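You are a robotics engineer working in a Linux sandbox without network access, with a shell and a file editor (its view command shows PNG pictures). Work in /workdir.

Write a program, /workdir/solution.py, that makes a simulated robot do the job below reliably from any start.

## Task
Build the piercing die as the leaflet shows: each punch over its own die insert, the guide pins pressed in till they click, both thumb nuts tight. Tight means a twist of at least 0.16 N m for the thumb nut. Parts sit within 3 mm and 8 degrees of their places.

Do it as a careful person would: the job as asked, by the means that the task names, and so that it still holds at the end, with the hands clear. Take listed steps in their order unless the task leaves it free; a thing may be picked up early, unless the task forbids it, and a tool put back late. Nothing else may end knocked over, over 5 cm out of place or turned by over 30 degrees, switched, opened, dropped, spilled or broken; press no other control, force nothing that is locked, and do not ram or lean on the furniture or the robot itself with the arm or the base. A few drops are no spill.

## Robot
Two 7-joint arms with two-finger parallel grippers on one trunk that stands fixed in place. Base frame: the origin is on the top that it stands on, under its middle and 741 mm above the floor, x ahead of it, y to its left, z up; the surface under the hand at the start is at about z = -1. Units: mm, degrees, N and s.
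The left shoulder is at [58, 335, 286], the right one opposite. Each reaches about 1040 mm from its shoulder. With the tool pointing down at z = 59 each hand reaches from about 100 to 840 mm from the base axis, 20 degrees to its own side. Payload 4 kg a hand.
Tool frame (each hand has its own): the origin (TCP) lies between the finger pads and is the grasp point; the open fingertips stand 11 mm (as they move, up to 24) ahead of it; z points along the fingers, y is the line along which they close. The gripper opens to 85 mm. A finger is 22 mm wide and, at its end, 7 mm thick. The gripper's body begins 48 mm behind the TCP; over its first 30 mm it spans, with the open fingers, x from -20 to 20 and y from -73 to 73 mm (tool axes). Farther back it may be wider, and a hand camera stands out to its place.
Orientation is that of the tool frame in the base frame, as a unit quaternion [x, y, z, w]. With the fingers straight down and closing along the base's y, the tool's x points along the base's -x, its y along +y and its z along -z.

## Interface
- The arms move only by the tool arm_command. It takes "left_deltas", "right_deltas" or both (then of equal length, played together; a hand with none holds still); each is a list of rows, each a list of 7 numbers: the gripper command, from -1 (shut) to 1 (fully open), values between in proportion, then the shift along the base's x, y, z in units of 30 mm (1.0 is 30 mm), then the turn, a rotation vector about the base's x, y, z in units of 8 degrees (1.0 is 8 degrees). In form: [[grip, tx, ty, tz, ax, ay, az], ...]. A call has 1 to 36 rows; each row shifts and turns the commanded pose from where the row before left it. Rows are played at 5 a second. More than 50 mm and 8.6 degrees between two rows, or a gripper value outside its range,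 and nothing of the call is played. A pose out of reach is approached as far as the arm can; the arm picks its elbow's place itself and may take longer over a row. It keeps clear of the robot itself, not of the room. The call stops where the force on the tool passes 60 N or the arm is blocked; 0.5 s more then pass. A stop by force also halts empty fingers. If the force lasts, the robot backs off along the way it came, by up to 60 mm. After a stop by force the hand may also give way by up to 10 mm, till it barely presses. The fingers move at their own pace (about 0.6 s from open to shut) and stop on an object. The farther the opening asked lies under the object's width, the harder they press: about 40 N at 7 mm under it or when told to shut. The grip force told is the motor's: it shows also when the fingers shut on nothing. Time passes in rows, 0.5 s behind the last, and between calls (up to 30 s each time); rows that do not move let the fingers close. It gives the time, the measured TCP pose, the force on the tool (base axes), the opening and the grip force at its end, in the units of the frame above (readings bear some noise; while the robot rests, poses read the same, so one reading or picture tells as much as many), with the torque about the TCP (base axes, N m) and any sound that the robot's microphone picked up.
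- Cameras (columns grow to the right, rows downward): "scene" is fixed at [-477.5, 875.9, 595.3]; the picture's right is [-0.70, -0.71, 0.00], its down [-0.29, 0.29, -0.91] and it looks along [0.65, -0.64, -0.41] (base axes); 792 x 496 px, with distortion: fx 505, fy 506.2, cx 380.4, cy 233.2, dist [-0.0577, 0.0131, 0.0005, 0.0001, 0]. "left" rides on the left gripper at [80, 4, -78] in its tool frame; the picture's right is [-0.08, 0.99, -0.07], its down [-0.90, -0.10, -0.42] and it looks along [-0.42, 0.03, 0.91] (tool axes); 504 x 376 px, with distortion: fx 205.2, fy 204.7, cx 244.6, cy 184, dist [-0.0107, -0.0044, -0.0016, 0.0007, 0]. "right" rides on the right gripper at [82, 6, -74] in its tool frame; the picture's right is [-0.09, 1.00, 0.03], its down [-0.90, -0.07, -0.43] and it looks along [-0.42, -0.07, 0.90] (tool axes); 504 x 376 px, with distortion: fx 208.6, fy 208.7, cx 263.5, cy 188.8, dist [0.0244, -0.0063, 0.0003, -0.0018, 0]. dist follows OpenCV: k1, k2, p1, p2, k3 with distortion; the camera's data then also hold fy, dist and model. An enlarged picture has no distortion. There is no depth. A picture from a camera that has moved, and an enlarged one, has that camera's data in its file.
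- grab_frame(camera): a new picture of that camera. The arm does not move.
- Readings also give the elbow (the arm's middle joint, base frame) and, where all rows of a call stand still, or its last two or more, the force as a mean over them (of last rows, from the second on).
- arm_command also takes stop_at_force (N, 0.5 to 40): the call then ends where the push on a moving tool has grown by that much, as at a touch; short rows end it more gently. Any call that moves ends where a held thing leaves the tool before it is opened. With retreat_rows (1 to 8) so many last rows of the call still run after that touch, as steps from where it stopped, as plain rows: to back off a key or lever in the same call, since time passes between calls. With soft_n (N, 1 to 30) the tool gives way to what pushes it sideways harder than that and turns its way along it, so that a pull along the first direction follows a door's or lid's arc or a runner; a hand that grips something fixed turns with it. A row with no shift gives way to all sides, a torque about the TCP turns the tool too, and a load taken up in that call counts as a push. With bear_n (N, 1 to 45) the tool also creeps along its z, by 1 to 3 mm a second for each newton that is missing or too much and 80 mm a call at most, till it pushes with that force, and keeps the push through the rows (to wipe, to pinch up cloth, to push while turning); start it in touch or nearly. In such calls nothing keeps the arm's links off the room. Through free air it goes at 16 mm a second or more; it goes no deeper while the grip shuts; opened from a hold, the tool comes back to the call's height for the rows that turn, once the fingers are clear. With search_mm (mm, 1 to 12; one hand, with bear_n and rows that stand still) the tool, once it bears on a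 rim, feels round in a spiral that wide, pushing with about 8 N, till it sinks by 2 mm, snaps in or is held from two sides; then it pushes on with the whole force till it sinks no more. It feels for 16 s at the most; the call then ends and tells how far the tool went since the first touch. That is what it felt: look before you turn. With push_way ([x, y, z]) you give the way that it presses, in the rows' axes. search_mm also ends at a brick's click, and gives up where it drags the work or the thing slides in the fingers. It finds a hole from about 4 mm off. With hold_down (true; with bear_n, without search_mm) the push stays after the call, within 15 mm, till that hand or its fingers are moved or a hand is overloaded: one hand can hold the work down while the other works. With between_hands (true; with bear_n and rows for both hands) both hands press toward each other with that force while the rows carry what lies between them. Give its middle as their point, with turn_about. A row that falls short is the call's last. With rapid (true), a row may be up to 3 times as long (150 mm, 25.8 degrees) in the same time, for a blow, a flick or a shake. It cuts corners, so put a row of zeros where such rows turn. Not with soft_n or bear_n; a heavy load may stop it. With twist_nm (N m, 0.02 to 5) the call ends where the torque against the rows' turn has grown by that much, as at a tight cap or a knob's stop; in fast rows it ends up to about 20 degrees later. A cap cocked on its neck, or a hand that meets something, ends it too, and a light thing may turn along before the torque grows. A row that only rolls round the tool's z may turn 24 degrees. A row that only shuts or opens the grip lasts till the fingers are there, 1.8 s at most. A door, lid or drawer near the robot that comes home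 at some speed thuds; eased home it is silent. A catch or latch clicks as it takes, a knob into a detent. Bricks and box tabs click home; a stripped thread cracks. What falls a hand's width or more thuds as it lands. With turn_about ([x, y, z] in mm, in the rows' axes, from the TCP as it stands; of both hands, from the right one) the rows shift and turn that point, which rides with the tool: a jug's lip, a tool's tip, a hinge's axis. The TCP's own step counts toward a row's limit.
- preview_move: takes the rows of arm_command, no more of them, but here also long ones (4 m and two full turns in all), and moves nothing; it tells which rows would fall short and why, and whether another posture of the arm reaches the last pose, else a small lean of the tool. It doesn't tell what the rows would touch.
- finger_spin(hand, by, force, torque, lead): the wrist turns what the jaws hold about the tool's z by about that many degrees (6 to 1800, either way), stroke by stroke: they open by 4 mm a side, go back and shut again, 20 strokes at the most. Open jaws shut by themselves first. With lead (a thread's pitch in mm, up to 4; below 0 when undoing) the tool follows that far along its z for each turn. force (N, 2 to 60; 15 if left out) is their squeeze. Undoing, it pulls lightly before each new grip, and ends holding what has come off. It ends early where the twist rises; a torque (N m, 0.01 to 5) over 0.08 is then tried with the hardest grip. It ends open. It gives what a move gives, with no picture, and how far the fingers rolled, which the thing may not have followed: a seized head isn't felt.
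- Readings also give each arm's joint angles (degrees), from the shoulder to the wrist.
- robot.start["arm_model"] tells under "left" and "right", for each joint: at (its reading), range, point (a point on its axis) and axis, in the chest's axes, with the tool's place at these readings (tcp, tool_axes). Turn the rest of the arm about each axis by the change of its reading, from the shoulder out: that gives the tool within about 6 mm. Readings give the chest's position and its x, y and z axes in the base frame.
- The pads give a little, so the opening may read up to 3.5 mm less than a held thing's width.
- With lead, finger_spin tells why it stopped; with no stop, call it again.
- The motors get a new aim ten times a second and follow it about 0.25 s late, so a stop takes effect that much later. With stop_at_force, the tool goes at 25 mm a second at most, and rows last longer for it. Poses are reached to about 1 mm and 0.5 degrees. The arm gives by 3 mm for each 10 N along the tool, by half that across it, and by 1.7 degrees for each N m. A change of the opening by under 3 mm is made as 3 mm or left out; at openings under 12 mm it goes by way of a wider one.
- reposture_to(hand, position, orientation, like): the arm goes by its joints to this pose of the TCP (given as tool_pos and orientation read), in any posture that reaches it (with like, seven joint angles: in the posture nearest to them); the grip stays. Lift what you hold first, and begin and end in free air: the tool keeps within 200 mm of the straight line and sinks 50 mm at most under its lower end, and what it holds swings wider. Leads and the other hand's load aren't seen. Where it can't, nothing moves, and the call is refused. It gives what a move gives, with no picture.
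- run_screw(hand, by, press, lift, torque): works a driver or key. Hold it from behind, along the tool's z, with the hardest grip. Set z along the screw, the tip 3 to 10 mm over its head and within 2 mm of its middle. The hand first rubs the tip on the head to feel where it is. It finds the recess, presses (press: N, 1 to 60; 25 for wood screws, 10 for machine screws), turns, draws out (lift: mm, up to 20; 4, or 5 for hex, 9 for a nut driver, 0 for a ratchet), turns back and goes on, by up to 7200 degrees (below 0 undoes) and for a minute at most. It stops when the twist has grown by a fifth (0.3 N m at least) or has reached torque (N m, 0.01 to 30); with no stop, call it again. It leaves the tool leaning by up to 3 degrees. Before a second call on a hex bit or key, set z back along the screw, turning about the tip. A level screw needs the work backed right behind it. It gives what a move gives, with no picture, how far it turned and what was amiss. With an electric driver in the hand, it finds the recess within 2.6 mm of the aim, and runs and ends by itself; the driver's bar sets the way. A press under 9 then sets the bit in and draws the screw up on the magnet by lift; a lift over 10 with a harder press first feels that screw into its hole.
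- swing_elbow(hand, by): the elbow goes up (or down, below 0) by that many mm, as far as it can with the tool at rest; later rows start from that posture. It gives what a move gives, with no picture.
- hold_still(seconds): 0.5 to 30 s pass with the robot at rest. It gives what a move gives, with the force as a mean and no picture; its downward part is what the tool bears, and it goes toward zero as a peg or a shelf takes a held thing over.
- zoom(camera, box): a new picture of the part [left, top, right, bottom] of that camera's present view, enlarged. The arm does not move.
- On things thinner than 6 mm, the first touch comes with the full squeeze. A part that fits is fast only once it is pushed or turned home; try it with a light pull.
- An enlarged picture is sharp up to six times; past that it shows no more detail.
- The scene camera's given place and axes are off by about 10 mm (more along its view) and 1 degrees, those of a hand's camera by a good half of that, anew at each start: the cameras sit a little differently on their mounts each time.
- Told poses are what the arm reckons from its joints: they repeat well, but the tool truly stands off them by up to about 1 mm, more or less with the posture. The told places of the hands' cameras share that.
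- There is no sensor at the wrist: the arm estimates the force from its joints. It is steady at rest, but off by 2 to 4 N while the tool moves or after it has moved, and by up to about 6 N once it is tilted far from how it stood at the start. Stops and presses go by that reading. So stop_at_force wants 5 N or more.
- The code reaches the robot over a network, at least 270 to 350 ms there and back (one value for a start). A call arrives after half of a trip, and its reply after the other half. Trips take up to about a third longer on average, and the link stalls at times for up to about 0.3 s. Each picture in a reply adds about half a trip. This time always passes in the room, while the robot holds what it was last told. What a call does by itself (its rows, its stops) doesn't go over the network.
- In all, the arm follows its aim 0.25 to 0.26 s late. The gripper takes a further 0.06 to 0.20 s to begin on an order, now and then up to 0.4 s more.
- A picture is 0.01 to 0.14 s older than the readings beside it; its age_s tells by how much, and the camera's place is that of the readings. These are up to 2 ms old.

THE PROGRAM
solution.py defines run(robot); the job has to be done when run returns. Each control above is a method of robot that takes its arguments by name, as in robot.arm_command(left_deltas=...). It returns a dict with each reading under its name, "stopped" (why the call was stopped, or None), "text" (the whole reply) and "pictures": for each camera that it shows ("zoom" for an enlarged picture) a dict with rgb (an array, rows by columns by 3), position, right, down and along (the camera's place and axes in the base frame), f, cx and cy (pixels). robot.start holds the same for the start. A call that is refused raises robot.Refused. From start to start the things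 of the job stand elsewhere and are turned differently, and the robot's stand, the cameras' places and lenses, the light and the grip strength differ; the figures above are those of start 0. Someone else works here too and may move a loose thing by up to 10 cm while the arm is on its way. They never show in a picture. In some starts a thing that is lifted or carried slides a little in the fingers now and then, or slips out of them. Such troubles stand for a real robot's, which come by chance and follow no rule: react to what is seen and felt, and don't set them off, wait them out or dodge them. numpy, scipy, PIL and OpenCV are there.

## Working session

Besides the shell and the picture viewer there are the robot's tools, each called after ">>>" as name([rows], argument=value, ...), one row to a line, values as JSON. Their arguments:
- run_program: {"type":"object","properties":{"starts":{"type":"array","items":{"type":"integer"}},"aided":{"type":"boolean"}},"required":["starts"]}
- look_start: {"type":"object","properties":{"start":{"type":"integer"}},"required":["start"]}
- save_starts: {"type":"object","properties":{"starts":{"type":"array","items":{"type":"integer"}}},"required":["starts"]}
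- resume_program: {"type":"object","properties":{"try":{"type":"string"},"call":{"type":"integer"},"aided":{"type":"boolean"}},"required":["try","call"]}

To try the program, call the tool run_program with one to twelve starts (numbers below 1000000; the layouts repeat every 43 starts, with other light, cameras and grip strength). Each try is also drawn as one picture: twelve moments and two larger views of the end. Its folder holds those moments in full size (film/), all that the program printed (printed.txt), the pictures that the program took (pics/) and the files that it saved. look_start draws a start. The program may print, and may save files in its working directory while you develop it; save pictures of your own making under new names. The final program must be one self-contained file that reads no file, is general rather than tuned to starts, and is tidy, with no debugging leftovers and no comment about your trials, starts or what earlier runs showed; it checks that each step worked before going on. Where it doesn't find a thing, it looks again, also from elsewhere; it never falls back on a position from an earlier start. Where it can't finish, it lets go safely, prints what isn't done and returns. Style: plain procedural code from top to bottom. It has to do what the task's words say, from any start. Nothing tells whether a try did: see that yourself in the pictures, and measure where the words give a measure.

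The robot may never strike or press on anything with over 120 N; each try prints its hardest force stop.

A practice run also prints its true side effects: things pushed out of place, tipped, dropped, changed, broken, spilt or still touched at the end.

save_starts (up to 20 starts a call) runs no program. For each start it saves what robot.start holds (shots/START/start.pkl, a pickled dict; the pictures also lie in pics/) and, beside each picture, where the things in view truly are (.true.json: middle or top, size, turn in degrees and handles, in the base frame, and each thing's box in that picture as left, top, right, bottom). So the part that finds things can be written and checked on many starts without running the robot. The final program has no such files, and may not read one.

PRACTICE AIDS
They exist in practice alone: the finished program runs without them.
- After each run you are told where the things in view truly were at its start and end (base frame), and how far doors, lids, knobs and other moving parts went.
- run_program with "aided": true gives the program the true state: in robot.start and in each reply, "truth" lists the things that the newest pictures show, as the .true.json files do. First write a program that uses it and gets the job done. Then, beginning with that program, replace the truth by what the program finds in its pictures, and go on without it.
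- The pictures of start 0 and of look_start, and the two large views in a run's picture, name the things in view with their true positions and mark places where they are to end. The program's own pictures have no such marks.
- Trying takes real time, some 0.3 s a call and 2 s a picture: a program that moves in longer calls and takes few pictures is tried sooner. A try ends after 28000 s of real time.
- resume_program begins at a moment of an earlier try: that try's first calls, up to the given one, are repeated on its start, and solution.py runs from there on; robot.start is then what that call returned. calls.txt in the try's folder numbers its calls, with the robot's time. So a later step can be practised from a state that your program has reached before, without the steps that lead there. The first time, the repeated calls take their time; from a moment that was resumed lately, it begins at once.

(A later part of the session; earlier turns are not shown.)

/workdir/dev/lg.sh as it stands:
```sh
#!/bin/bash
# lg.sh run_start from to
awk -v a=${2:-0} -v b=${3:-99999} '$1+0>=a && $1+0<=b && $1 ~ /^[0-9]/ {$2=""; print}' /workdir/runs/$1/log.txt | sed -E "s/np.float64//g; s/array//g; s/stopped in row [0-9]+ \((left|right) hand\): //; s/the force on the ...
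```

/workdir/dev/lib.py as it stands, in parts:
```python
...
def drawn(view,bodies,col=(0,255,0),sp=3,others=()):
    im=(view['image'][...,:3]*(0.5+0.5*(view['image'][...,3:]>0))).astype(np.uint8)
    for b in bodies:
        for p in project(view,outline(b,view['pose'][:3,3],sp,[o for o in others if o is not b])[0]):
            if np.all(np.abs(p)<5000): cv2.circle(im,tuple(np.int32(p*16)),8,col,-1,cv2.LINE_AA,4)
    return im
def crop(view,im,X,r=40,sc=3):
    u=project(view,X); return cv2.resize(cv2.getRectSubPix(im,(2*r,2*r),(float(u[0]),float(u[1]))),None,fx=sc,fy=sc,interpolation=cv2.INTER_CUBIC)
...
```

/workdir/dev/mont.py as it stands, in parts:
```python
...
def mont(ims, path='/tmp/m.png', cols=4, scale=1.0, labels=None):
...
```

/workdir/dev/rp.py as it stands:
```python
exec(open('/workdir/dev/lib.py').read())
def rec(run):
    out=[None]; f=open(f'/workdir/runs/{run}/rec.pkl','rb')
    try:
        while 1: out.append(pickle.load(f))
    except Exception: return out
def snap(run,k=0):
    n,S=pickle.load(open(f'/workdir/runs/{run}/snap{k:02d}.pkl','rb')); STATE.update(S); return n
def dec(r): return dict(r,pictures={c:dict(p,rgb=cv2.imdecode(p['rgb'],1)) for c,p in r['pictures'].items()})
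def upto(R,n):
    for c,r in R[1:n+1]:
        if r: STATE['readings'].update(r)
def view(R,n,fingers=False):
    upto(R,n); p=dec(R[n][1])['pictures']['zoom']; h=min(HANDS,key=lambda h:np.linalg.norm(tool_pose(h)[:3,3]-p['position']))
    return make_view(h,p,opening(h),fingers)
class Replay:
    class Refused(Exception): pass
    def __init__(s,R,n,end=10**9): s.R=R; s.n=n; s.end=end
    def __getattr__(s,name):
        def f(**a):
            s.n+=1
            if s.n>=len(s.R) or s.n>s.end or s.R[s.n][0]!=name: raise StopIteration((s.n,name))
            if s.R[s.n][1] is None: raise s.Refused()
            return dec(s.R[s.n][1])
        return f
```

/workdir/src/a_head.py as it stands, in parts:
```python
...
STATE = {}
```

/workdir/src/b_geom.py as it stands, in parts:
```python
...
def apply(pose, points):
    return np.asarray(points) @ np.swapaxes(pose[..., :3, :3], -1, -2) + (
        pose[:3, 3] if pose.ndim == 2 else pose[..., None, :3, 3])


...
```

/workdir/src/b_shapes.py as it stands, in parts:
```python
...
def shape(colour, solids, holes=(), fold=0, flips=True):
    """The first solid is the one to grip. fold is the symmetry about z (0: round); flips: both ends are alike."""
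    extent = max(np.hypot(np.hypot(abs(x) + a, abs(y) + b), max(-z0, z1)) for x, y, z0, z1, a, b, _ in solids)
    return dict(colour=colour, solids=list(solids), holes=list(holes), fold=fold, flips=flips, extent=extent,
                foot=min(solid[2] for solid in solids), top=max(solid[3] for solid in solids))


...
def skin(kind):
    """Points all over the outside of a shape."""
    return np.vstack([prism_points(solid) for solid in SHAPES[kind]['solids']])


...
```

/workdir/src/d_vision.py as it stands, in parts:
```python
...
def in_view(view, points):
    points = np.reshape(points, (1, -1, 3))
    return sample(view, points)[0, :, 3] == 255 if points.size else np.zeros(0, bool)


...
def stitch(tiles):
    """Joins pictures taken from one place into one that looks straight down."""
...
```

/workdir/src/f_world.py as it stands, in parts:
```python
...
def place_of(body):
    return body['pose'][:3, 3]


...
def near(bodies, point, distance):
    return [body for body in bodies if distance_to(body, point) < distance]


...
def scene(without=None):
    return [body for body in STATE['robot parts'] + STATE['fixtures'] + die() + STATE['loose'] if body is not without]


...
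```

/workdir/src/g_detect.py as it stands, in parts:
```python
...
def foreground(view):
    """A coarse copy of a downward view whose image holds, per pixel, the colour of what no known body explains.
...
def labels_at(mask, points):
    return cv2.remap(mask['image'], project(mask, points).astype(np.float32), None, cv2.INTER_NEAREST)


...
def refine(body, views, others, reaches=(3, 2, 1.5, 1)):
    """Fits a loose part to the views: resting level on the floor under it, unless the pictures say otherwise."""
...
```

View /workdir/runs/017_start9/film.png

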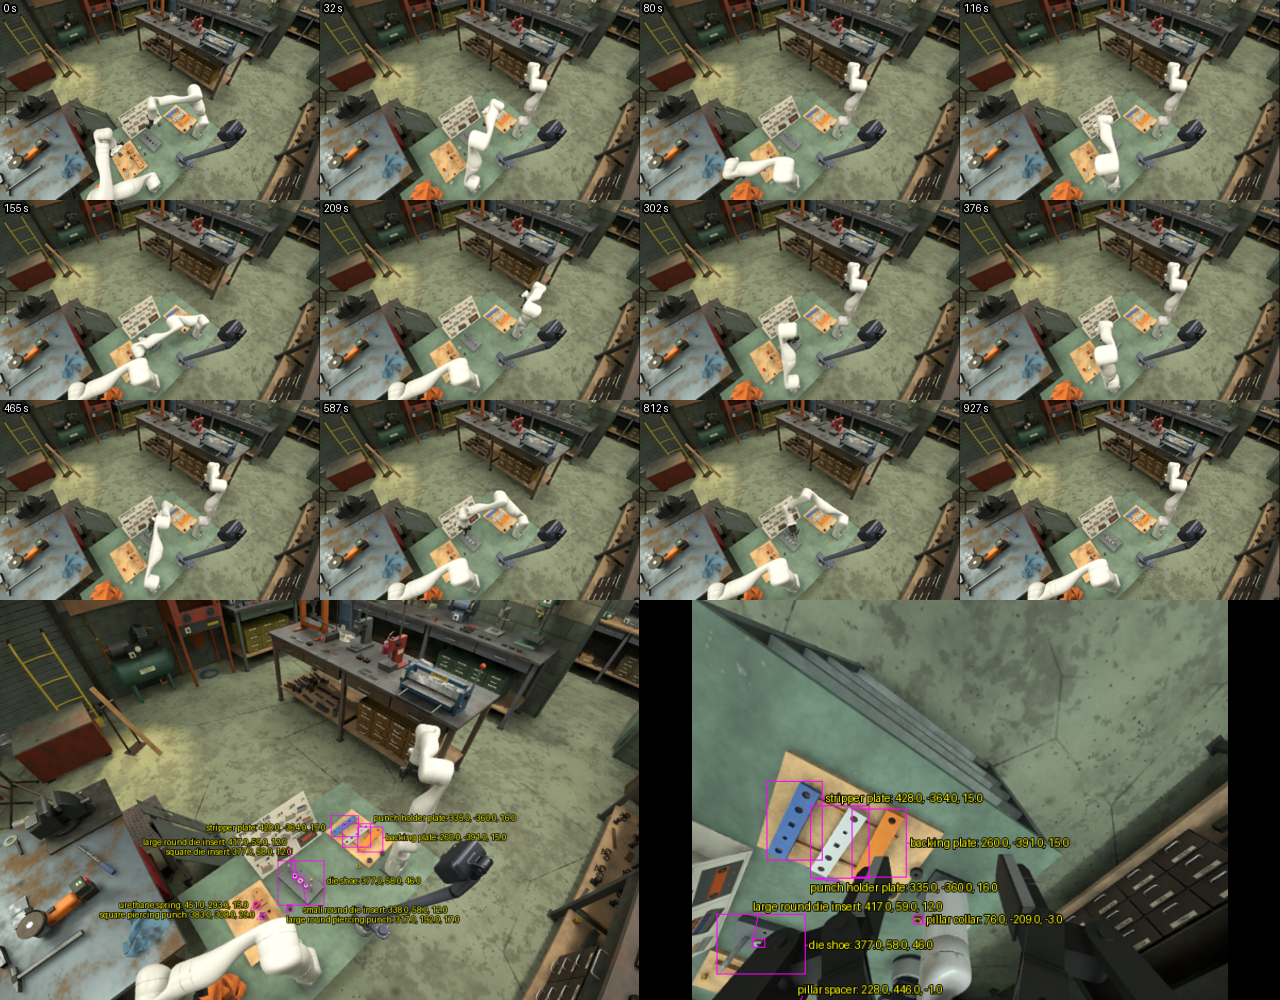

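```bash
cd /workdir && grep -n "find_parts" -A20 runs/017_start9/log.txt | grep "find_parts\|guide pin" | cut -c1-200; W=200 dev/lg.sh 017_start9 258 470 | grep -v "shoe v\|bear_n" | head -90
```

```text
41: 145  216.5  find_parts (v36 v44 v52 v60) (small insert square insert large insert guide pin) (20 -662.0) (680 718.0) -> () missing []
57-      <guide pin [547.9 332.6 7.9 t90.0 h0.0] m0.77/556>
58-      <guide pin [433.5 424.6 9.8 t90.9 h-162.4] m0.77/642>
112: 218  337.9   find_parts (v196 v204 v212) (square insert) (123.0 213.1) (483.0 653.1) -> () missing []
126-      <guide pin [547.9 332.6 7.9 t90.0 h0.0] m0.77/556>
127-      <guide pin [433.5 424.6 9.8 t90.9 h-162.4] m0.77/642>
154: 258  395.9   find_parts (v235 v243 v252) (square insert guide pin) (197.7 -162.5) (557.7 277.5) -> () missing ['square insert', 'guide pin']
168-      <guide pin [433.5 424.6 9.8 t90.9 h-162.4] m0.77/642>
176: 283  430.9   find_parts (v261 v269 v277) (square insert guide pin) (137.0 133.6) (497.0 573.6) -> () missing []
190-      <guide pin [433.5 424.6 9.8 t90.9 h-162.4] m0.77/642>
194-      <guide pin [482.5 583.4 -3.0 t82.6 h-10.5] m0.57/160> cpu2
296: 419  694.9   find_parts (v396 v404 v413) (guide pin) (158.0 -203.9) (518.0 236.1) -> () missing []
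311-      <guide pin [482.5 583.4 -3.0 t82.6 h-10.5] m0.57/160>
312-      <guide pin [337.7 32.4 19.1 t90.0 h-178.5] m0.68/472> 
314- 419  694.9  > set_aside <guide pin [337.7 32.4 19.1 t90.0 h-178.5] m0.68/472> fn
315- 419  694.9   access_to_spot <guide pin [337.7 32.4 19.1 t90.0 h-178.5] m0.68/472> fn -> fn  cpu8
316- 419  694.9   > pick_up <guide pin [337.7 32.4 19.1 t90.0 h-178.5] m0.68/472> fn
258 locate_shoe (v235 v243 v252) -> True <shoe [377.1 57.8 12.1 h0.4] m0.77/5070>
258 find_parts (v235 v243 v252) (square insert guide pin) (197.7 -162.5) (557.7 277.5) -> () missing ['square insert' 'guide pin']
283 locate_shoe (v261 v269 v277) -> True <shoe [377.1 57.6 12.1 h0.4] m0.86/1243>
283 find_parts (v261 v269 v277) (square insert guide pin) (137.0 133.6) (497.0 573.6) -> () missing []
283 < seek -> None cpu4
283 > fit_part <square insert [330.1 375.5 13.0 t90.0 h-42.2] m0.65/814> (square insert (0 0 -1) 0) fn
287 recheck (v287) -> True <square insert [330.6 375.9 15.3 t89.9 h112.9] m0.88/220>
289 . arm {saf8} [346.8 393.6 28.9] F [0.3 0.6 0.6] w 36.4
290 recheck (v287 v290) -> True <square insert [330.7 375.9 15.4 t89.8 h95.7] m0.91/373>
293 < pick_up -> <plan left c20.8 w24 gap12 grip[-10.7 -0.0 25.0 t128.0 h-0.0] target[377.1 57.6 17.1 h90.4]>
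297 check_grip left -> True <square insert [-10.7 -0.1 25.5 t128.1 h0.2] m0.95/165>
300 check_grip left -> True <square insert [-10.2 -0.1 25.8 t128.1 h0.1] m0.91/165>
303 . arm {saf9} [377.5 43.0 46.9] F [0.3 -2.6 2.2] w 24.1 TOUCH
304 . arm {saf9} [377.5 43.0 46.9] F [0.4 -2.6 2.3] w 24.1 TOUCH
307 . arm {saf9} [377.4 43.1 46.8] F [0.3 -2.5 2.6] w 24.1 TOUCH
308 . arm {saf9} [377.5 43.0 44.3] F [0.2 -2.8 2.4] w 24.1 TOUCH
309 . arm {saf9} [377.5 43.0 44.3] F [0.2 -2.8 2.6] w 24.1 TOUCH
312 . arm {saf9} [376.8 42.4 40.9] F [1.1 -1.7 5.4] w 24.1
316 seen_in_place (square insert (0 0 -1) 0) 6.0 -> <square insert [-0.5 -0.3 5.1 t1.7 h0.3] m0.93/249> TRUE [0. 0. 4.] t1
316 > press <square insert [-0.5 -0.3 5.1 t1.7 h0.3] m0.93/249> (10 16 22 28)
322 . arm {saf7} [377.5 59.5 51.4] F [-1.2 -0.4 4.0] w 0.0
331 seen_in_place (square insert (0 0 -1) 0) 6.0 -> <square insert [0.0 -0.1 -0.6 t0.6 h0.0] m0.87/202> TRUE [0. 0. 0.] t0
331 < fit_part -> True
331 > do_step (large insert (40 0 -1) 0)
331 > fit_part <large insert [405.4 183.5 1.2 h1.0] m0.81/958> (large insert (40 0 -1) 0) fn
337 recheck (v337) -> True <large insert [404.5 183.7 1.3 h1.0] m0.90/235>
339 . arm {saf8} [404.7 183.7 28.0] F [1.8 -0.3 -1.3] w 42.2
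340 recheck (v337 v340) -> True <large insert [404.5 183.6 1.4 h-59.0] m0.91/462>
343 < pick_up -> <plan right c3.5 w30 gap12 grip[0.0 -0.0 26.6 t180.0 h-0.0] target[416.8 58.3 11.8 h30.4]>
347 check_grip right -> True <large insert [-0.2 0.2 26.3 t180.0 h-0.0] m0.80/160>
350 check_grip right -> True <large insert [-0.6 0.5 26.6 t180.0 h-0.0] m0.91/157>
353 . arm {saf9} [416.9 58.2 38.1] F [-0.2 -0.9 -0.1] w 29.6
357 seen_in_place (large insert (40 0 -1) 0) -0.4 -> <large insert [40.1 0.1 -1.0 t0.3 h-0.0] m0.96/181> TRUE [0. 1. 0.] t0
357 < fit_part -> True
357 > do_step (guide pin (-39 -42 3) 0)
357 > fit_part <guide pin [433.5 424.6 9.8 t90.9 h-162.4] m0.77/642> (guide pin (-39 -42 3) 0) fn
363 recheck (v363) -> True <guide pin [432.5 421.9 9.0 t91.5 h-158.4] m0.77/126>
365 . arm {saf8} [449.4 429.5 28.4] F [2.0 -2.0 -0.2] w 26.5
366 recheck (v363 v366) -> True <guide pin [433.9 422.1 9.8 t92.2 h-158.0] m0.91/240>
369 < pick_up -> <plan left c21.0 w14 gap12 grip[-2.3 -0.0 26.5 t128.0 h-0.0] target[338.0 15.7 21.6 h75.1]>
373 check_grip left -> True <guide pin [-0.2 0.0 25.9 t137.4 h0.0] m1.16/63>
378 check_grip left -> True <guide pin [-0.1 0.1 26.0 t137.4 h0.0] m1.15/63>
381 . arm {saf9} [333.8 -2.4 46.2] F [-0.4 -1.4 2.4] w 13.9 TOUCH
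382 . arm {saf9} [333.8 -2.6 46.2] F [-0.6 -1.6 1.2] w 13.9 TOUCH
385 . arm {saf9} [333.6 -2.9 46.3] F [0.1 -1.3 2.2] w 13.9 TOUCH
386 . arm {saf9} [334.0 -2.7 46.3] F [0.0 -0.7 1.9] w 13.9 TOUCH
389 . arm {saf9} [333.3 -1.0 42.6] F [0.4 -2.9 11.5] w 13.6
393 seen_in_place (guide pin (-39 -42 3) 0) 8.3 -> None TRUE [ 0. 17. 4.] t90
393 < fit_part -> False
393 > seek guide pin
419 locate_shoe (v396 v404 v413) -> True <shoe [377.1 57.8 12.1 h0.4] m0.77/3980>
419 find_parts (v396 v404 v413) (guide pin) (158.0 -203.9) (518.0 236.1) -> () missing []
419 < seek -> None cpu2
419 > set_aside <guide pin [337.7 32.4 19.1 t90.0 h-178.5] m0.68/472> fn
419 access_to_spot <guide pin [337.7 32.4 19.1 t90.0 h-178.5] m0.68/472> fn -> fn cpu8
424 recheck (v424) -> True <guide pin [337.9 32.1 20.3 t90.0 h172.9] m0.99/159>
429 recheck (v429) -> True <guide pin [337.5 33.3 19.1 t90.0 h-178.5] m0.96/162>
434 recheck (v434) -> True <guide pin [337.7 33.4 19.1 t90.0 h-178.4] m0.96/159>
436 . arm {saf8} [337.2 34.8 42.3] F [1.5 -2.3 1.7] w 26.5
437 recheck (v434 v437) -> True <guide pin [337.6 31.8 20.3 t89.8 h-67.2] m0.97/316>
440 < pick_up -> <plan left c31.7 w14 gap12 grip[12.8 -0.0 18.4 t60.0 h-180.0] target[260.0 -100.0 -2.3 t90.0 h-96.4]> cpu1
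440 > put_down left [260.0 -100.0 -2.3 t90.0 h-96.4]
444 check_grip left -> True <guide pin [12.9 -0.1 18.1 t60.1 h-180.0] m0.85/103>
446 check_grip left -> True <guide pin [12.6 -0.1 18.0 t60.3 h180.0] m0.87/103>
447 . arm {saf6} [259.5 -98.3 20.4] F [1.5 -2.7 3.7] w 13.9 TOUCH
448 . arm {saf6} [259.5 -98.3 20.4] F [1.4 -2.6 3.5] w 13.9 TOUCH
450 < put_down -> None
450 < set_aside -> True cpu9
450 > fit_part <guide pin [260.3 -100.2 -1.4 t90.0 h28.6] m0.87/103> (guide pin (-39 -42 3) 0) fn
456 recheck (v456) -> True <guide pin [260.3 -97.7 -1.2 t89.9 h-5.3] m0.99/127>
458 . arm {saf8} [253.6 -81.4 17.5] F [2.8 -2.9 1.8] w 26.5
459 recheck (v456 v459) -> True <guide pin [260.6 -98.4 -1.5 t90.2 h-68.4] m1.04/238>
462 < pick_up -> <plan right c16.8 w14 gap12 grip[-2.3 -0.0 26.5 t128.0 h-0.0] target[338.4 15.5 21.1 h150.5]>
466 check_grip right -> True <guide pin [-2.5 -0.2 26.4 t127.8 h-0.0] m1.15/64>
469 check_grip right -> True <guide pin [-2.9 0.1 26.3 t127.8 h0.0] m1.12/64>
```

```bash
cd /workdir && cat > /tmp/a.py <<'E'
exec(open('/workdir/dev/rp.py').read())
R=rec('017_start9'); snap('017_start9',4)
seen={}
for n,(c,r) in enumerate(R[1:],1):
    if r and r.get('truth'):
        for t in r['truth']:
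            if 'pin' in t['name'] or 'square die' in t['name']:
                k=(t['name'],tuple(np.round(np.array(t['centre'])/4)))
                if k not in seen: seen[k]=n; print(n,t['name'],t['centre'],t.get('tilt'))
E
python3 /tmp/a.py; ls runs/017_start9/pics | wc -l
```

```text
1 square die insert [303.0, 433.0, 14.0] 0
1 guide pin [433.0, 424.0, 10.0] 90
191 square die insert [304.0, 428.0, 14.0] 0
192 square die insert [316.0, 354.0, 14.0] 0
228 square die insert [330.0, 376.0, 15.0] 90
293 square die insert [330.0, 375.0, 57.0] 90
294 square die insert [330.0, 376.0, 156.0] 90
295 square die insert [377.0, 59.0, 145.0] 0
296 square die insert [377.0, 59.0, 48.0] 0
299 square die insert [378.0, 59.0, 29.0] 0
302 square die insert [378.0, 59.0, 26.0] 0
303 square die insert [378.0, 58.0, 22.0] 0
308 square die insert [378.0, 58.0, 20.0] 0
310 square die insert [377.0, 58.0, 16.0] 1
325 square die insert [377.0, 58.0, 11.0] 0
369 guide pin [434.0, 422.0, 52.0] 90
370 guide pin [433.0, 422.0, 152.0] 90
371 guide pin [338.0, 17.0, 152.0] 2
372 guide pin [338.0, 17.0, 50.0] 2
374 guide pin [338.0, 16.0, 51.0] 2
375 guide pin [338.0, 17.0, 72.0] 2
376 guide pin [338.0, 14.0, 69.0] 8
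377 guide pin [338.0, 14.0, 30.0] 8
380 guide pin [338.0, 14.0, 27.0] 8
381 guide pin [338.0, 14.0, 25.0] 8
390 guide pin [338.0, 33.0, 20.0] 90
440 guide pin [337.0, 33.0, 62.0] 90
441 guide pin [338.0, 33.0, 148.0] 90
442 guide pin [259.0, -99.0, 147.0] 90
443 guide pin [260.0, -99.0, 39.0] 90
445 guide pin [260.0, -99.0, 12.0] 90
447 guide pin [260.0, -99.0, -2.0] 90
463 guide pin [261.0, -99.0, 110.0] 90
464 guide pin [338.0, 16.0, 110.0] 0
468 guide pin [339.0, 17.0, 31.0] 0
471 guide pin [339.0, 17.0, 29.0] 0
484 guide pin [339.0, 16.0, 20.0] 1
485 guide pin [338.0, 16.0, 16.0] 0
514
```

```bash
cd /workdir && W=200 dev/lg.sh 017_start18 585 700 | head -50; grep -n "square punch" runs/017_start18/log.txt | tail -5 | cut -c1-200; echo; W=200 dev/lg.sh 017_start0 140 420 | grep -v "shoe v\|bear_n\|check_grip" | head -60
```

```text
585 seen_in_place (small punch (-39 0 44.5) 59) 1.5 -> <small punch [-39.0 0.1 45.4 t0.4 h0.0] m0.86/120> TRUE [0. 1. 0.] t0
585 < fit_part -> True
585 > do_step (square punch (0 0 44.5) 59)
585 > fit_part <square punch [217.1 409.7 34.7 h60.8] m0.75/681> (square punch (0 0 44.5) 59) fn
590 recheck (v590) -> True <square punch [217.4 410.1 36.7 t0.1 h60.4] m0.84/214>
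592 . arm {saf8} [222.0 417.8 77.1] F [-1.3 -0.1 0.5] w 29.9
593 recheck (v590 v593) -> True <square punch [217.4 410.1 36.5 t0.1 h60.4] m0.95/435>
596 . arm {} [222.0 418.1 119.5] F [-2.1 0.9 0.4] w 0.0 the held thing left the tool
596 < pick_up -> <plan left c6.4 w18 gap12 grip[8.8 -0.0 40.8 t155.0 h0.0] target[241.6 81.0 66.7 h-19.7]>
599 check_grip left -> False <square punch [8.9 -0.0 40.9 t154.7 h0.0] m0.00/0>
599 < line_up -> False
599 > put_down left [217.4 410.1 36.7 t0.1 h60.4]
599 check_grip left -> False <square punch [8.9 -0.0 40.9 t154.7 h0.0] m0.00/0>
601 < put_down -> None
601 < fit_part -> False
601 > seek square punch
625 locate_shoe (v603 v611 v619) -> True <shoe [242.5 81.6 19.0 h160.4] m0.85/2369>
625 find_parts (v603 v611 v619) (square punch) (62.0 -138.8) (422.0 301.2) -> () missing []
625 < seek -> None cpu4
625 > set_aside <square punch [195.2 113.4 35.4 t68.8 h-170.3] m0.92/93> fn
625 access_to_spot <square punch [195.2 113.4 35.4 t68.8 h-170.3] m0.92/93> fn -> None cpu19
625 < set_aside -> False cpu19
625 > shove <square punch [195.2 113.4 35.4 t68.8 h-170.3] m0.92/93>
625 plan_shove <square punch [195.2 113.4 35.4 t68.8 h-170.3] m0.92/93> -> (None None None)
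625 < shove -> False
626 END cpu 95 MB 215 built 12
493:      <square punch [195.2 113.4 35.4 t68.8 h-170.3] m0.92/93> cpu3
495: 625 1143.9  > set_aside <square punch [195.2 113.4 35.4 t68.8 h-170.3] m0.92/93> fn
496: 625 1143.9   access_to_spot <square punch [195.2 113.4 35.4 t68.8 h-170.3] m0.92/93> fn -> None  cpu19
498: 625 1143.9  > shove <square punch [195.2 113.4 35.4 t68.8 h-170.3] m0.92/93>
499: 625 1143.9   plan_shove <square punch [195.2 113.4 35.4 t68.8 h-170.3] m0.92/93> -> (None None None)  

145 find_fixture parts board (v36 v44 v52 v60) (370 618.7 10.4) (150 180) range(-30 31 3) -> <parts board [310.0 566.4 9.2 h4.1] m0.72/11940>
145 find_fixture plate board (v36 v44 v52 v60) (370 -81.3 10.4) (150 180) range(-30 31 3) -> <plate board [373.5 -137.9 8.5 h1.2] m0.59/13355>
145 find_fixture leaflet (v36 v44 v52 v60) (520 268.7 5.4) (110 180) arr -> <leaflet [482.3 238.0 4.4 t60.0 h4.2] m0.94/2615>
145 find_parts (v36 v44 v52 v60) (small insert square insert large insert guide pin) (20 -451.3) (680 928.7) -> () missing []
145 < explore -> None cpu28
145 > do_step (small insert (-39 0 -1) 0)
145 > fit_part <small insert [176.9 592.2 20.2 h0.2] m0.69/625> (small insert (-39 0 -1) 0) fn
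150 recheck (v150) -> True <small insert [177.6 592.4 22.2 t0.1 h0.2] m0.88/172>
152 . arm {saf8} [180.6 595.8 49.5] F [2.4 1.4 0.6] w 33.5
153 recheck (v150 v153) -> True <small insert [177.7 592.5 22.5 t0.1 h52.9] m0.88/342>
156 < pick_up -> <plan left c10.3 w22 gap12 grip[1.1 -0.0 27.0 t168.0 h-0.0] target[314.4 295.6 22.4 h-91.3]>
166 . arm {saf9} [315.0 290.8 52.6] F [1.0 0.7 -2.9] w 21.6 TOUCH
167 . arm {saf9} [315.0 290.9 52.6] F [0.6 0.9 0.5] w 21.6 TOUCH
171 seen_in_place (small insert (-39 0 -1) 0) 6.1 -> <small insert [-39.2 0.2 4.9 t2.4 h0.0] m0.81/138> TRUE [1. 1. 5.] t0
171 > press <small insert [-39.2 0.2 4.9 t2.4 h0.0] m0.81/138> (10 16 22 28)
179 . arm {saf7} [312.9 295.8 60.3] F [-1.6 -1.0 1.5] w 0.0
188 seen_in_place (small insert (-39 0 -1) 0) 6.1 -> <small insert [-39.1 0.1 -0.6 t0.7 h0.0] m0.95/127> TRUE [0. 0. 0.] t0
188 < fit_part -> True
188 > do_step (square insert (0 0 -1) 0)
188 > fit_part <square insert [306.3 450.8 20.3 h70.7] m0.62/1140> (square insert (0 0 -1) 0) fn
194 recheck (v194) -> True <square insert [307.0 451.7 22.4 t0.2 h71.1] m0.90/184>
196 . arm {saf8} [308.2 454.3 49.3] F [1.4 2.3 0.1] w 36.5
197 recheck (v194 v197) -> True <square insert [307.0 451.8 22.5 t0.2 h71.1] m0.91/358>
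200 < pick_up -> <plan left c10.6 w24 gap12 grip[8.7 -0.0 26.5 t155.0 h0.0] target[286.3 268.5 23.1 h-46.4]>
210 . arm {saf9} [288.6 266.2 56.4] F [1.0 -1.4 -4.8] w 24.0 TOUCH
211 . arm {saf9} [288.7 266.2 56.3] F [0.8 -1.4 0.6] w 24.0 TOUCH
214 . arm {saf9} [288.7 266.1 54.4] F [-0.1 -0.5 1.4] w 24.0 TOUCH
215 . arm {saf9} [288.7 266.1 54.4] F [0.1 -0.3 1.3] w 24.0 TOUCH
219 seen_in_place (square insert (0 0 -1) 0) 7.3 -> <square insert [0.0 0.0 6.0 t0.2 h-0.2] m0.89/189> TRUE [ 1. -1. 6.] t0
219 > press <square insert [0.0 0.0 6.0 t0.2 h-0.2] m0.89/189> (10 16 22 28)
227 . arm {saf7} [286.2 269.3 61.2] F [-0.8 -0.4 3.1] w 0.0
236 seen_in_place (square insert (0 0 -1) 0) 7.3 -> <square insert [-0.3 0.1 -0.0 t0.4 h0.1] m0.86/202> TRUE [0. 0. 0.] t0
236 < fit_part -> True
236 > do_step (large insert (40 0 -1) 0)
236 > fit_part <large insert [251.9 525.4 20.3 h1.4] m0.80/709> (large insert (40 0 -1) 0) fn
242 recheck (v242) -> True <large insert [252.0 526.3 22.3 t0.2 h1.4] m0.97/226>
247 recheck (v247) -> True <large insert [252.1 526.5 22.4 t0.2 h1.4] m0.97/228>
249 . arm {saf8} [250.1 534.5 47.2] F [0.4 1.3 2.5] w 42.1
250 recheck (v247 v250) -> True <large insert [252.1 526.4 22.1 t0.2 h103.0] m0.97/453>
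253 < pick_up -> <plan left c12.9 w30 gap12 grip[-2.4 -0.0 26.5 t168.0 h-0.0] target[257.1 241.2 23.2 h13.0]>
263 . arm {saf9} [266.1 242.9 53.9] F [0.8 1.3 1.4] w 30.0 TOUCH
264 . arm {saf9} [266.1 242.9 53.8] F [1.0 1.3 1.6] w 30.0 TOUCH
267 . arm {saf9} [266.1 242.9 53.7] F [0.9 1.2 1.2] w 30.0 TOUCH
268 . arm {saf9} [266.1 242.9 53.6] F [1.2 1.2 1.8] w 30.0 TOUCH
271 . arm {saf9} [265.5 243.2 50.4] F [0.4 1.3 0.2] w 30.0 TOUCH
272 . arm {saf9} [265.5 243.2 50.4] F [0.6 1.7 1.5] w 30.0 TOUCH
276 seen_in_place (large insert (40 0 -1) 0) 5.4 -> <large insert [40.2 0.3 4.2 t0.5 h-0.0] m0.93/183> TRUE [ 0. -0. 5.] t0
276 > press <large insert [40.2 0.3 4.2 t0.5 h-0.0] m0.93/183> (10 16 22 28)
284 . arm {saf7} [257.4 241.7 59.6] F [-0.3 -0.9 2.5] w 0.0
293 seen_in_place (large insert (40 0 -1) 0) 5.4 -> <large insert [40.0 0.0 -0.7 t0.2 h-0.0] m0.96/178> TRUE [ 0. -0. 0.] t0
293 < fit_part -> True cpu1
293 > do_step (guide pin (-39 -42 3) 0)
293 > set_aside <guide pin [461.7 503.9 16.3 t90.0 h23.5] m0.65/601> fn
293 access_to_spot <guide pin [461.7 503.9 16.3 t90.0 h23.5] m0.65/601> fn -> None cpu16
293 < set_aside -> False cpu16
293 > shove <guide pin [461.7 503.9 16.3 t90.0 h23.5] m0.65/601>
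293 plan_shove <guide pin [461.7 503.9 16.3 t90.0 h23.5] m0.65/601> -> (left [461.7 486.7 39.0 t155.0 h90.0] [ 0. 50. 0.])
299 . arm {saf8} [461.6 486.4 39.1] F [0.6 2.9 1.4] w 0.0
300 . arm {saf8} [462.0 493.3 39.1] F [2.0 2.9 0.0] w 0.0 TOUCH
301 . arm {saf8} [461.5 498.2 39.4] F [1.3 2.3 0.1] w 0.0 TOUCH
```

```bash
cd /workdir && cat > dev/tr.py <<'E'
exec(open('/workdir/dev/rp.py').read())
run,word,a,b=sys.argv[1],sys.argv[2],int(sys.argv[3]),int(sys.argv[4])
R=rec(run); seen={}
for n,(c,r) in enumerate(R[1:],1):
    if r and r.get('truth') and a<=n<=b:
        for t in r['truth']:
            if word in t['name']:
                k=(t['name'],tuple(np.round(np.array(t['centre'])/2)),t.get('tilt'))
                if k not in seen: seen[k]=n; print(n,t['name'],t['centre'],t.get('tilt'))
E
python3 dev/tr.py 017_start18 'square pierc' 580 700; for s in 0 1 3 7 9 12 15 18; do echo == $s; W=200 dev/lg.sh 017_start$s | grep -B2 -A1 "left the tool" | grep "left the tool\|pick_up"; done
```

```text
580 square piercing punch [217.0, 410.0, 36.0] 0
595 square piercing punch [218.0, 410.0, 36.0] 1
596 square piercing punch [219.0, 411.0, 36.0] 1
598 square piercing punch [219.0, 411.0, 36.0] 0
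== 0
== 1
== 3
== 7
615 < pick_up -> <plan left c5.4 w18 gap12 grip[0.0 -0.0 38.8 t180.0 h-0.0] target[271.6 142.3 64.7 h27.0]>
616 . arm {} [257.0 482.7 214.7] F [-1.6 0.0 -1.2] w 0.0 the held thing left the tool
== 9
228 . arm {} [319.5 351.6 83.9] F [-0.5 -2.0 1.2] w 0.0 the held thing left the tool
228 < pick_up -> <plan left c10.5 w24 gap12 grip[8.7 -0.0 26.5 t155.0 h0.0] target[377.6 57.6 14.4 h-89.7]>
== 12
== 15
155 < pick_up -> <plan right c7.9 w22 gap12 grip[1.1 -0.0 27.0 t168.0 h-0.0] target[303.4 -187.9 18.9 h32.8]>
157 . rep {} [205.2 165.6 175.6] F [0.8 0.2 0.2] w 0.0 heard: thud stopped (right hand): the held thing left the tool
195 < pick_up -> <plan right c7.7 w22 gap12 grip[1.1 -0.0 27.0 t168.0 h-0.0] target[302.6 -188.9 18.6 h32.3]>
197 . rep {} [237.3 107.8 176.9] F [3.0 0.0 0.2] w 0.0 heard: thud stopped (right hand): the held thing left the tool
889 < pick_up -> <plan right c7.0 w23 gap12 grip[0.1 -0.0 22.2 t168.0 h-0.0] target[265.8 -180.6 81.6 h31.5]>
890 . arm {} [245.0 -438.8 174.8] F [0.6 -1.6 -0.3] w 0.0 heard: thud the held thing left the tool
== 18
198 < pick_up -> <plan right c4.4 w24 gap12 grip[0.0 -0.0 27.0 t180.0 h-0.0] target[241.3 81.5 18.4 h-19.7]>
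200 . rep {} [272.2 218.9 96.9] F [0.3 -0.5 0.6] w 0.0 stopped (right hand): the held thing left the tool
596 . arm {} [222.0 418.1 119.5] F [-2.1 0.9 0.4] w 0.0 the held thing left the tool
596 < pick_up -> <plan left c6.4 w18 gap12 grip[8.8 -0.0 40.8 t155.0 h0.0] target[241.6 81.0 66.7 h-19.7]>
```

```bash
cd /workdir && for s in 7 12 15; do echo == $s; W=170 dev/lg.sh 017_start$s 146 | grep -i "False\|None \|REFUSED\|> seek\|> set_aside\|blocked\|limit\|find_parts" | grep -v "< seek\|< put_down\|check_grip\|< fit_part\|< line_up"; done
```

```text
== 7
254 > set_aside <guide pin [448.1 606.4 13.1 t90.0 h-39.3] m0.80/394> fn
269 travel left [206.9 -257.1 62.0 t179.9 h-157.5] -> False
271 travel left [206.0 -257.1 34.4 t179.4 h-157.5] -> False
286 recheck (v286) -> False <guide pin [210.6 -249.4 189.9 t90.0 h-65.4] m0.39/90>
286 > seek guide pin
311 find_parts (v289 v297 v305) (guide pin) (30.6 -469.4) (390.6 -29.4) -> () missing []
352 > set_aside <guide pin [241.8 658.9 13.1 t90.0 h7.8] m0.79/484> fn
620 > seek square punch
644 find_parts (v622 v630 v638) (square punch) (92.1 -77.8) (452.1 362.2) -> ([119.1 -65.8 43.2] [119.1 -65.8 43.2] [95.1 60.2 15.2] [95.1 60.2 15.2]) missing ['square pu
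668 find_parts (v646 v654 v662) (square punch) (75.3 258.4) (435.3 698.4) -> () missing []
== 12
296 > set_aside <guide pin [570.7 230.1 4.8 t119.0 h-167.8] m0.82/486> fn
336 REFUSED reposture_to it found no way there; nothing moved
== 15
157 travel right [307.7 -185.1 78.0 t167.7 h32.8] -> False
159 > seek small insert
184 find_parts (v162 v170 v178) (small insert) (20.3 -54.6) (380.3 385.4) -> () missing []
197 travel right [306.3 -186.5 78.9 t167.9 h32.3] -> False
199 > seek small insert
224 find_parts (v202 v210 v218) (small insert) (53.5 -113.5) (413.5 326.5) -> () missing []
331 REFUSED reposture_to it found no way there; nothing moved
378 travel left [369.0 -233.1 60.5 t131.1 h-88.1] -> False
380 travel left [369.0 -233.1 79.5 t131.1 h-88.1] -> False
385 travel left [368.9 -233.1 60.1 t131.0 h-88.2] -> False
479 > seek spacer
504 find_parts (v482 v490 v498) (spacer collar) (305.4 -56.3) (665.4 383.7) -> () missing ['collar']
729 > seek collar
755 find_parts (v733 v741 v749) (collar collar) (199.8 -425.9) (559.8 14.1) -> ([ 250.8 -422.9 14.9]) missing ['collar']
781 find_parts (v758 v766 v775) (collar) (104.9 -206.6) (464.9 233.4) -> () missing ['collar']
879 find_parts (v784 v792 v800 v808) (collar) (20 -917.4) (680 462.6) -> () missing []
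894 > seek collar
918 find_parts (v896 v904 v912) (collar collar) (85.3 -400.7) (445.3 39.3) -> () missing ['collar' 'collar']
942 find_parts (v920 v928 v936) (collar collar thumb nut) (61.5 -657.9) (421.5 -217.9) -> () missing []
```

```bash
cd /workdir && W=250 dev/lg.sh 017_start15 366 412; cat > /tmp/a.py <<'E'
exec(open('/workdir/dev/rp.py').read())
R=rec('017_start15')
for n in range(374,388):
    c,r=R[n]
    if r and c!='zoom': upto(R,n) if 'readings' in STATE else STATE.update(readings={}); print(n,c,r['left_tool_pos'],r['left_joint angles'],r['stopped'],[l for l in r['text'].split('\n') if 'allow' in l or 'reach' in l])
E
python3 /tmp/a.py
```

```text
366 recheck (v366) -> True <guide pin [331.9 279.3 14.3 t94.1 h-99.5] m0.85/126>
368 . arm {saf8} [335.4 303.6 27.2] F [-0.3 1.1 -1.3] w 19.2
369 recheck (v366 v369) -> True <guide pin [331.9 279.9 14.8 t91.2 h-99.7] m1.06/237>
372 < pick_up -> <plan left c22.7 w14 gap5 grip[-9.3 -0.0 26.5 t128.0 h-0.0] target[369.1 -245.8 20.4 h-88.0]>
376 check_grip left -> True <guide pin [-10.1 0.0 25.7 t131.1 h-0.0] m1.05/64>
377 shoe v377 True <shoe [340.5 -196.3 17.0 h-12.6] m0.71/396>
378 travel left [369.0 -233.1 60.5 t131.1 h-88.1] -> False
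378 < line_up -> False
380 travel left [369.0 -233.1 79.5 t131.1 h-88.1] -> False
380 < line_up -> False
383 check_grip left -> True <guide pin [-9.8 0.1 25.7 t131.1 h0.0] m1.05/64>
384 shoe v384 True <shoe [340.4 -196.6 16.8 h-12.7] m0.71/370>
385 travel left [368.9 -233.1 60.1 t131.0 h-88.2] -> False
385 < line_up -> False
386 > put_down left [331.9 279.3 14.3 t94.1 h-99.2]
390 check_grip left -> True <guide pin [-10.0 0.1 25.2 t132.5 h0.0] m1.10/57>
392 check_grip left -> True <guide pin [-9.8 0.3 25.3 t132.4 h0.0] m1.09/63>
393 . arm {saf6} [336.5 304.5 25.8] F [-0.1 0.5 -0.8] w 13.7 TOUCH
394 . arm {saf6} [336.3 304.4 25.7] F [-1.3 1.1 -0.8] w 13.7 TOUCH
396 < put_down -> None
396 < fit_part -> False cpu1
396 > fit_part <guide pin [332.7 279.6 15.4 t94.2 h-100.1] m1.09/63> (guide pin (39 -42 3) 0) fn
399 recheck (v399) -> True <guide pin [331.8 279.2 15.1 t89.9 h99.0] m1.04/123>
401 . arm {saf8} [336.3 302.5 30.8] F [-0.5 1.3 -0.6] w 18.9
402 recheck (v399 v402) -> True <guide pin [331.6 278.1 14.6 t90.1 h-124.4] m1.06/238>
405 < pick_up -> <plan left c22.8 w14 gap5 grip[-9.3 -0.0 26.5 t128.0 h-0.0] target[369.2 -246.1 19.8 h-88.1]>
409 check_grip left -> True <guide pin [-8.7 0.2 27.4 t127.8 h0.0] m1.06/64>
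410 shoe v410 True <shoe [340.6 -196.8 16.7 h-12.6] m0.72/432>
412 check_grip left -> True <guide pin [-8.8 -0.2 27.3 t128.0 h-0.0] m1.10/61>
374 reposture_to [368.3, -233.1, 175.0] [47.1, 36.5, -0.6, 105.0, -94.4, 29.2, 124.6] None []
375 arm_command [369.2, -232.8, 79.4] [48.7, 48.0, 1.9, 106.9, -115.7, 34.3, 148.6] None ["left joints allow a turn about the tool's z of: [30.0, -360.0]"]
378 arm_command [367.3, -233.6, 65.3] [50.2, 49.7, 3.3, 107.6, -120.5, 35.9, 153.1] None ["left joints allow a turn about the tool's z of: [120.0, -360.0]"]
379 arm_command [367.3, -233.6, 65.2] [50.2, 49.7, 3.3, 107.6, -120.4, 35.9, 153.0] None ["left joints allow a turn about the tool's z of: [120.0, -360.0]"]
380 arm_command [368.2, -231.5, 71.2] [48.5, 48.9, 1.9, 106.5, -114.9, 34.5, 147.5] None ["left joints allow a turn about the tool's z of: [40.0, -360.0]"]
381 arm_command [368.4, -231.4, 71.6] [48.5, 48.9, 1.9, 106.6, -115.1, 34.6, 147.6] None ["left joints allow a turn about the tool's z of: [40.0, -360.0]"]
382 arm_command [371.3, -233.7, 82.3] [48.5, 47.8, 2.0, 106.3, -113.9, 34.1, 147.1] None ["left joints allow a turn about the tool's z of: [100.0, -360.0]"]
385 arm_command [371.4, -236.0, 76.8] [50.6, 48.5, 3.7, 107.3, -119.7, 35.2, 152.5] None ["left joints allow a turn about the tool's z of: [110.0, -360.0]"]
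386 arm_command [371.4, -236.0, 76.8] [50.6, 48.5, 3.7, 107.3, -119.6, 35.2, 152.5] None ["left joints allow a turn about the tool's z of: [110.0, -360.0]"]
387 arm_command [372.1, -234.2, 161.1] [46.2, 38.4, -1.5, 104.7, -96.5, 29.1, 128.0] None ["left joints allow a turn about the tool's z of: [50.0, -360.0]"]
```

```bash
cd /workdir && cat > /tmp/a.py <<'E'
exec(open('/workdir/dev/rp.py').read())
R=rec('017_start15')
for n in (378,385):
    c,r=R[n]; print([l for l in r['text'].split('\n') if not l.startswith(('right','chest'))])
for n in range(406,420):
    c,r=R[n]
    if r and c!='zoom': print(n,c,r['left_tool_pos'],r['left_joint angles'],r['left_elbow'],r['stopped'])
print(R[378][1]['right_elbow'],R[378][1]['right_tool_pos'])
E
python3 /tmp/a.py; sed -n '377,387p' runs/017_start15/calls.txt | cut -c1-250
```

```text
['t: 652.6', 'left_tool_pos: [367.3, -233.6, 65.3]', 'left_orientation: [0.653, -0.633, 0.304, 0.284]', 'left_ft_force: [-5.5, 4.1, 8.1]', 'left_ft_torque: [0.34, -0.6, 0.11]', 'left_gripper_width: 13.7', 'left_gripper_force: 32.9', 'left_joint angles: [50.2, 49.7, 3.3, 107.6, -120.5, 35.9, 153.1]', 'left_elbow: [269.7, 85.8, 557.0]', "left joints allow a turn about the tool's z of: [120.0, -360.0]"]
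['t: 660.1', 'left_tool_pos: [371.4, -236.0, 76.8]', 'left_orientation: [0.648, -0.637, 0.311, 0.279]', 'left_ft_force: [-4.7, 5.9, 18.1]', 'left_ft_torque: [0.31, -0.86, 0.3]', 'left_gripper_width: 13.7', 'left_gripper_force: 32.8', 'left_joint angles: [50.6, 48.5, 3.7, 107.3, -119.7, 35.2, 152.5]', 'left_elbow: [264.0, 90.2, 564.1]', "left joints allow a turn about the tool's z of: [110.0, -360.0]"]
406 arm_command [335.3, 301.2, 176.5] [-25.4, 22.3, 2.7, 121.6, -33.2, 65.7, -30.0] [202.0, 403.1, 675.0] None
407 reposture_to [368.5, -230.2, 174.6] [45.7, 37.2, -0.8, 107.7, -104.0, 32.5, 135.6] [241.9, 151.9, 621.0] None
408 arm_command [369.2, -229.8, 77.9] [48.3, 49.4, 3.0, 109.1, -121.1, 40.1, 155.2] [277.0, 94.9, 559.0] None
411 arm_command [368.2, -229.3, 58.6] [49.0, 51.9, 3.8, 109.0, -123.5, 41.6, 157.6] [281.0, 84.1, 544.9] None
414 arm_command [368.2, -229.4, 58.1] [49.0, 51.9, 3.9, 109.0, -123.8, 41.7, 157.8] [280.9, 82.9, 545.1] None
415 arm_command [368.3, -229.5, 50.5] [49.2, 53.0, 4.2, 108.8, -124.4, 42.4, 158.5] [283.8, 79.0, 539.0] stopped in row 7 (left hand): the force on the tool changed by as much as was asked; the commanded pose now lies on the row's line, as far along as the tool got
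416 arm_command [368.3, -229.6, 50.2] [49.4, 53.1, 4.4, 108.9, -124.8, 42.8, 158.7] [283.2, 78.0, 538.1] stopped in row 4 (left hand): the force on the tool changed by as much as was asked; the commanded pose now lies on the row's line, as far along as the tool got
417 arm_command [365.1, -229.5, 49.9] [49.8, 53.1, 4.5, 109.3, -125.5, 42.9, 159.2] [281.9, 77.0, 538.1] None
418 arm_command [369.0, -229.2, 92.3] [48.7, 47.4, 3.6, 109.3, -119.2, 39.4, 152.3] [269.1, 101.0, 570.1] None
[79.1, -366.9, 705.0] [234.8, -633.3, 329.6]
377 652.6 s arm_command
378 654.1 s arm_command
379 655.2 s arm_command
380 656.7 s arm_command
381 658.0 s arm_command
382 658.3 s zoom
383 658.9 s zoom
384 660.1 s arm_command
385 661.6 s arm_command
386 663.2 s arm_command
387 675.0 s reposture_to
```

```bash
cd /workdir && cat > /tmp/a.py <<'E'
exec(open('/workdir/dev/rp.py').read())
for run,k,vs in (('017_start9',1,(235,243,252)),('017_start15',5,(482,490,498)),('017_start15',15,(896,904,912)),('017_start15',15,(920,928,936))):
    R=rec(run); snap(run,k)
    views=[stitch([view(R,n+i) for i in range(7)]) for n in vs]
    print(run,[place_of(v).round() for v in views])
    loose=list(STATE['loose']); STATE['loose']=[]; masks=[foreground(v) for v in views]; STATE['loose']=loose
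    for p in loose:
        s=refine(p,views,near(scene(p),place_of(p),70)); s2=refine(p,views,near(scene(p),place_of(p),250))
        pts=apply(p['pose'],skin(p['kind'])*(0.8,0.8,0.95))[None]; L=np.hstack([labels_at(m,pts) for m in masks])
        if s['length']>0 and s['match']<0.62: print('  ',p['kind'],place_of(p).round(),'m%.2f/%d'%(s['match'],s['length']),'m%.2f/%d'%(s2['match'],s2['length']),'filled %.2f'%((L>1).sum()/((L>0).sum()+1)),'shown %.1f'%((L>0).sum()/pts.shape[1]))
E
python3 /tmp/a.py; python3 dev/tr.py 017_start15 collar 0 1000 | head -20
```

```text
017_start9 [array([441., 121., 305.]), array([341.,  51., 305.]), array([442., -13., 315.])]
   guide pin [548. 333.   8.] m0.34/160 m0.34/160 filled 0.76 shown 1.0
017_start15 [array([541., 233., 318.]), array([441., 163., 318.]), array([540.,  92., 318.])]
   spacer [317. 146.  14.] m0.06/42 m0.06/42 filled 0.00 shown 0.0
   spacer [487. 165.  14.] m0.10/627 m0.10/627 filled 0.00 shown 3.0
   collar [458. 441.   6.] m0.36/306 m0.36/306 filled 0.69 shown 1.8
017_start15 [array([ 317., -113.,  307.]), array([ 216., -183.,  308.]), array([ 315., -253.,  308.])]
017_start15 [array([ 292., -370.,  308.]), array([ 198., -446.,  307.]), array([ 293., -510.,  307.])]
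   thumb nut [ 210. -569.    2.] m0.55/550 m0.55/550 filled 0.98 shown 3.0
1 pillar collar [240.0, -437.0, 1.0] 0
19 pillar collar [130.0, -474.0, 1.0] 0
888 pillar collar [240.0, -438.0, 2.0] 0
889 pillar collar [240.0, -437.0, 43.0] 0
890 pillar collar [304.0, -475.0, 13.0] 0
951 pillar collar [304.0, -476.0, 14.0] 0
952 pillar collar [304.0, -476.0, 56.0] 0
953 pillar collar [304.0, -476.0, 156.0] 0
954 pillar collar [264.0, -180.0, 156.0] 1
955 pillar collar [264.0, -180.0, 135.0] 1
958 pillar collar [265.0, -179.0, 117.0] 1
959 pillar collar [266.0, -179.0, 117.0] 1
962 pillar collar [265.0, -179.0, 83.0] 1
963 pillar collar [265.0, -179.0, 82.0] 0
977 pillar collar [130.0, -474.0, 44.0] 0
978 pillar collar [130.0, -474.0, 151.0] 0
979 pillar collar [418.0, -213.0, 150.0] 1
980 pillar collar [418.0, -213.0, 135.0] 1
983 pillar collar [417.0, -214.0, 117.0] 1
987 pillar collar [417.0, -214.0, 82.0] 0
```

```bash
cd /workdir && grep -h "recheck" runs/017_start*/log.txt | sed -E 's/.*-> (True|False) <([a-z ]+) \[.* m([0-9.]+)\/([0-9]+)>.*/\3 \4 \2/' | sort -n | head -14 | tr '\n' ';'; echo; for s in 0 1 3 7 9 12 15 18; do grep -m1 -A19 find_parts runs/017_start$s/log.txt | grep -E "m0\.([0-5][0-9]|6[0-1])/|/[0-9]{2}>|/[12][0-9]{2}>" | sed "s/^/$s/"; done; cat > /tmp/a.py <<'E'
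exec(open('/workdir/dev/rp.py').read())
R=rec('017_start15'); snap('017_start15',0)
p=[p for p in STATE['loose'] if p['kind']=='collar' and place_of(p)[1]>0][0]
ims=[]
ns=[n for n in range(30,146) if R[n][0]=='zoom' and R[n-1][0]!='zoom' and all(n+i<len(R) and R[n+i][0]=='zoom' for i in range(7))]
views=[stitch([view(R,n+i) for i in range(7)]) for n in ns]
for X in (place_of(p),np.array([130,-474,1.])):
  for v in views:
    if in_view(v,X)[0]: ims.append(crop(v,drawn(v,[p]),X,60,2))
R=rec('017_start9'); snap('017_start9',4)
p=[p for p in STATE['loose'] if p['kind']=='guide pin'][0]
for n in (261,269,277):
    v=stitch([view(R,n+i) for i in range(7)])
    if in_view(v,place_of(p))[0]: ims.append(crop(v,drawn(v,[p]),place_of(p),60,2))
mont(ims,cols=4)
E
python3 /tmp/a.py
```

```text
0.39 90 guide pin;0.39 90 guide pin;0.53 175 thumb nut;0.56 180 thumb nut;0.56 358 thumb nut;0.57 247 collar;0.58 247 collar;0.58 519 spacer;0.59 205 square punch;0.59 352 thumb nut;0.61 180 thumb nut;0.61 355 thumb nut;0.61 417 square punch;0.62 285 spring;
1      <spacer [189.0 365.0 1.9 t0.0 h0.1] m0.60/430>
1      <small insert [174.7 266.4 2.4 t1.4 h-0.5] m0.61/487>
3      <spacer [359.3 348.3 11.7 t0.0 h0.1] m0.60/831>
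3      <guide pin [295.3 389.0 10.6 t90.0 h-147.5] m0.61/604>
7      <small punch [149.4 656.3 32.5 t0.0 h-0.0] m0.83/247>
15      <small punch [363.1 97.3 32.4 t0.0 h-0.0] m0.77/241>
15      <collar [457.6 441.0 6.4 t90.0 h76.8] m0.73/178>
15      <collar [238.7 -438.1 1.1 t0.0 h0.1] m0.57/583> cpu20
18      <spacer [194.2 253.1 8.8 t90.0 h-43.5] m0.61/574>
```

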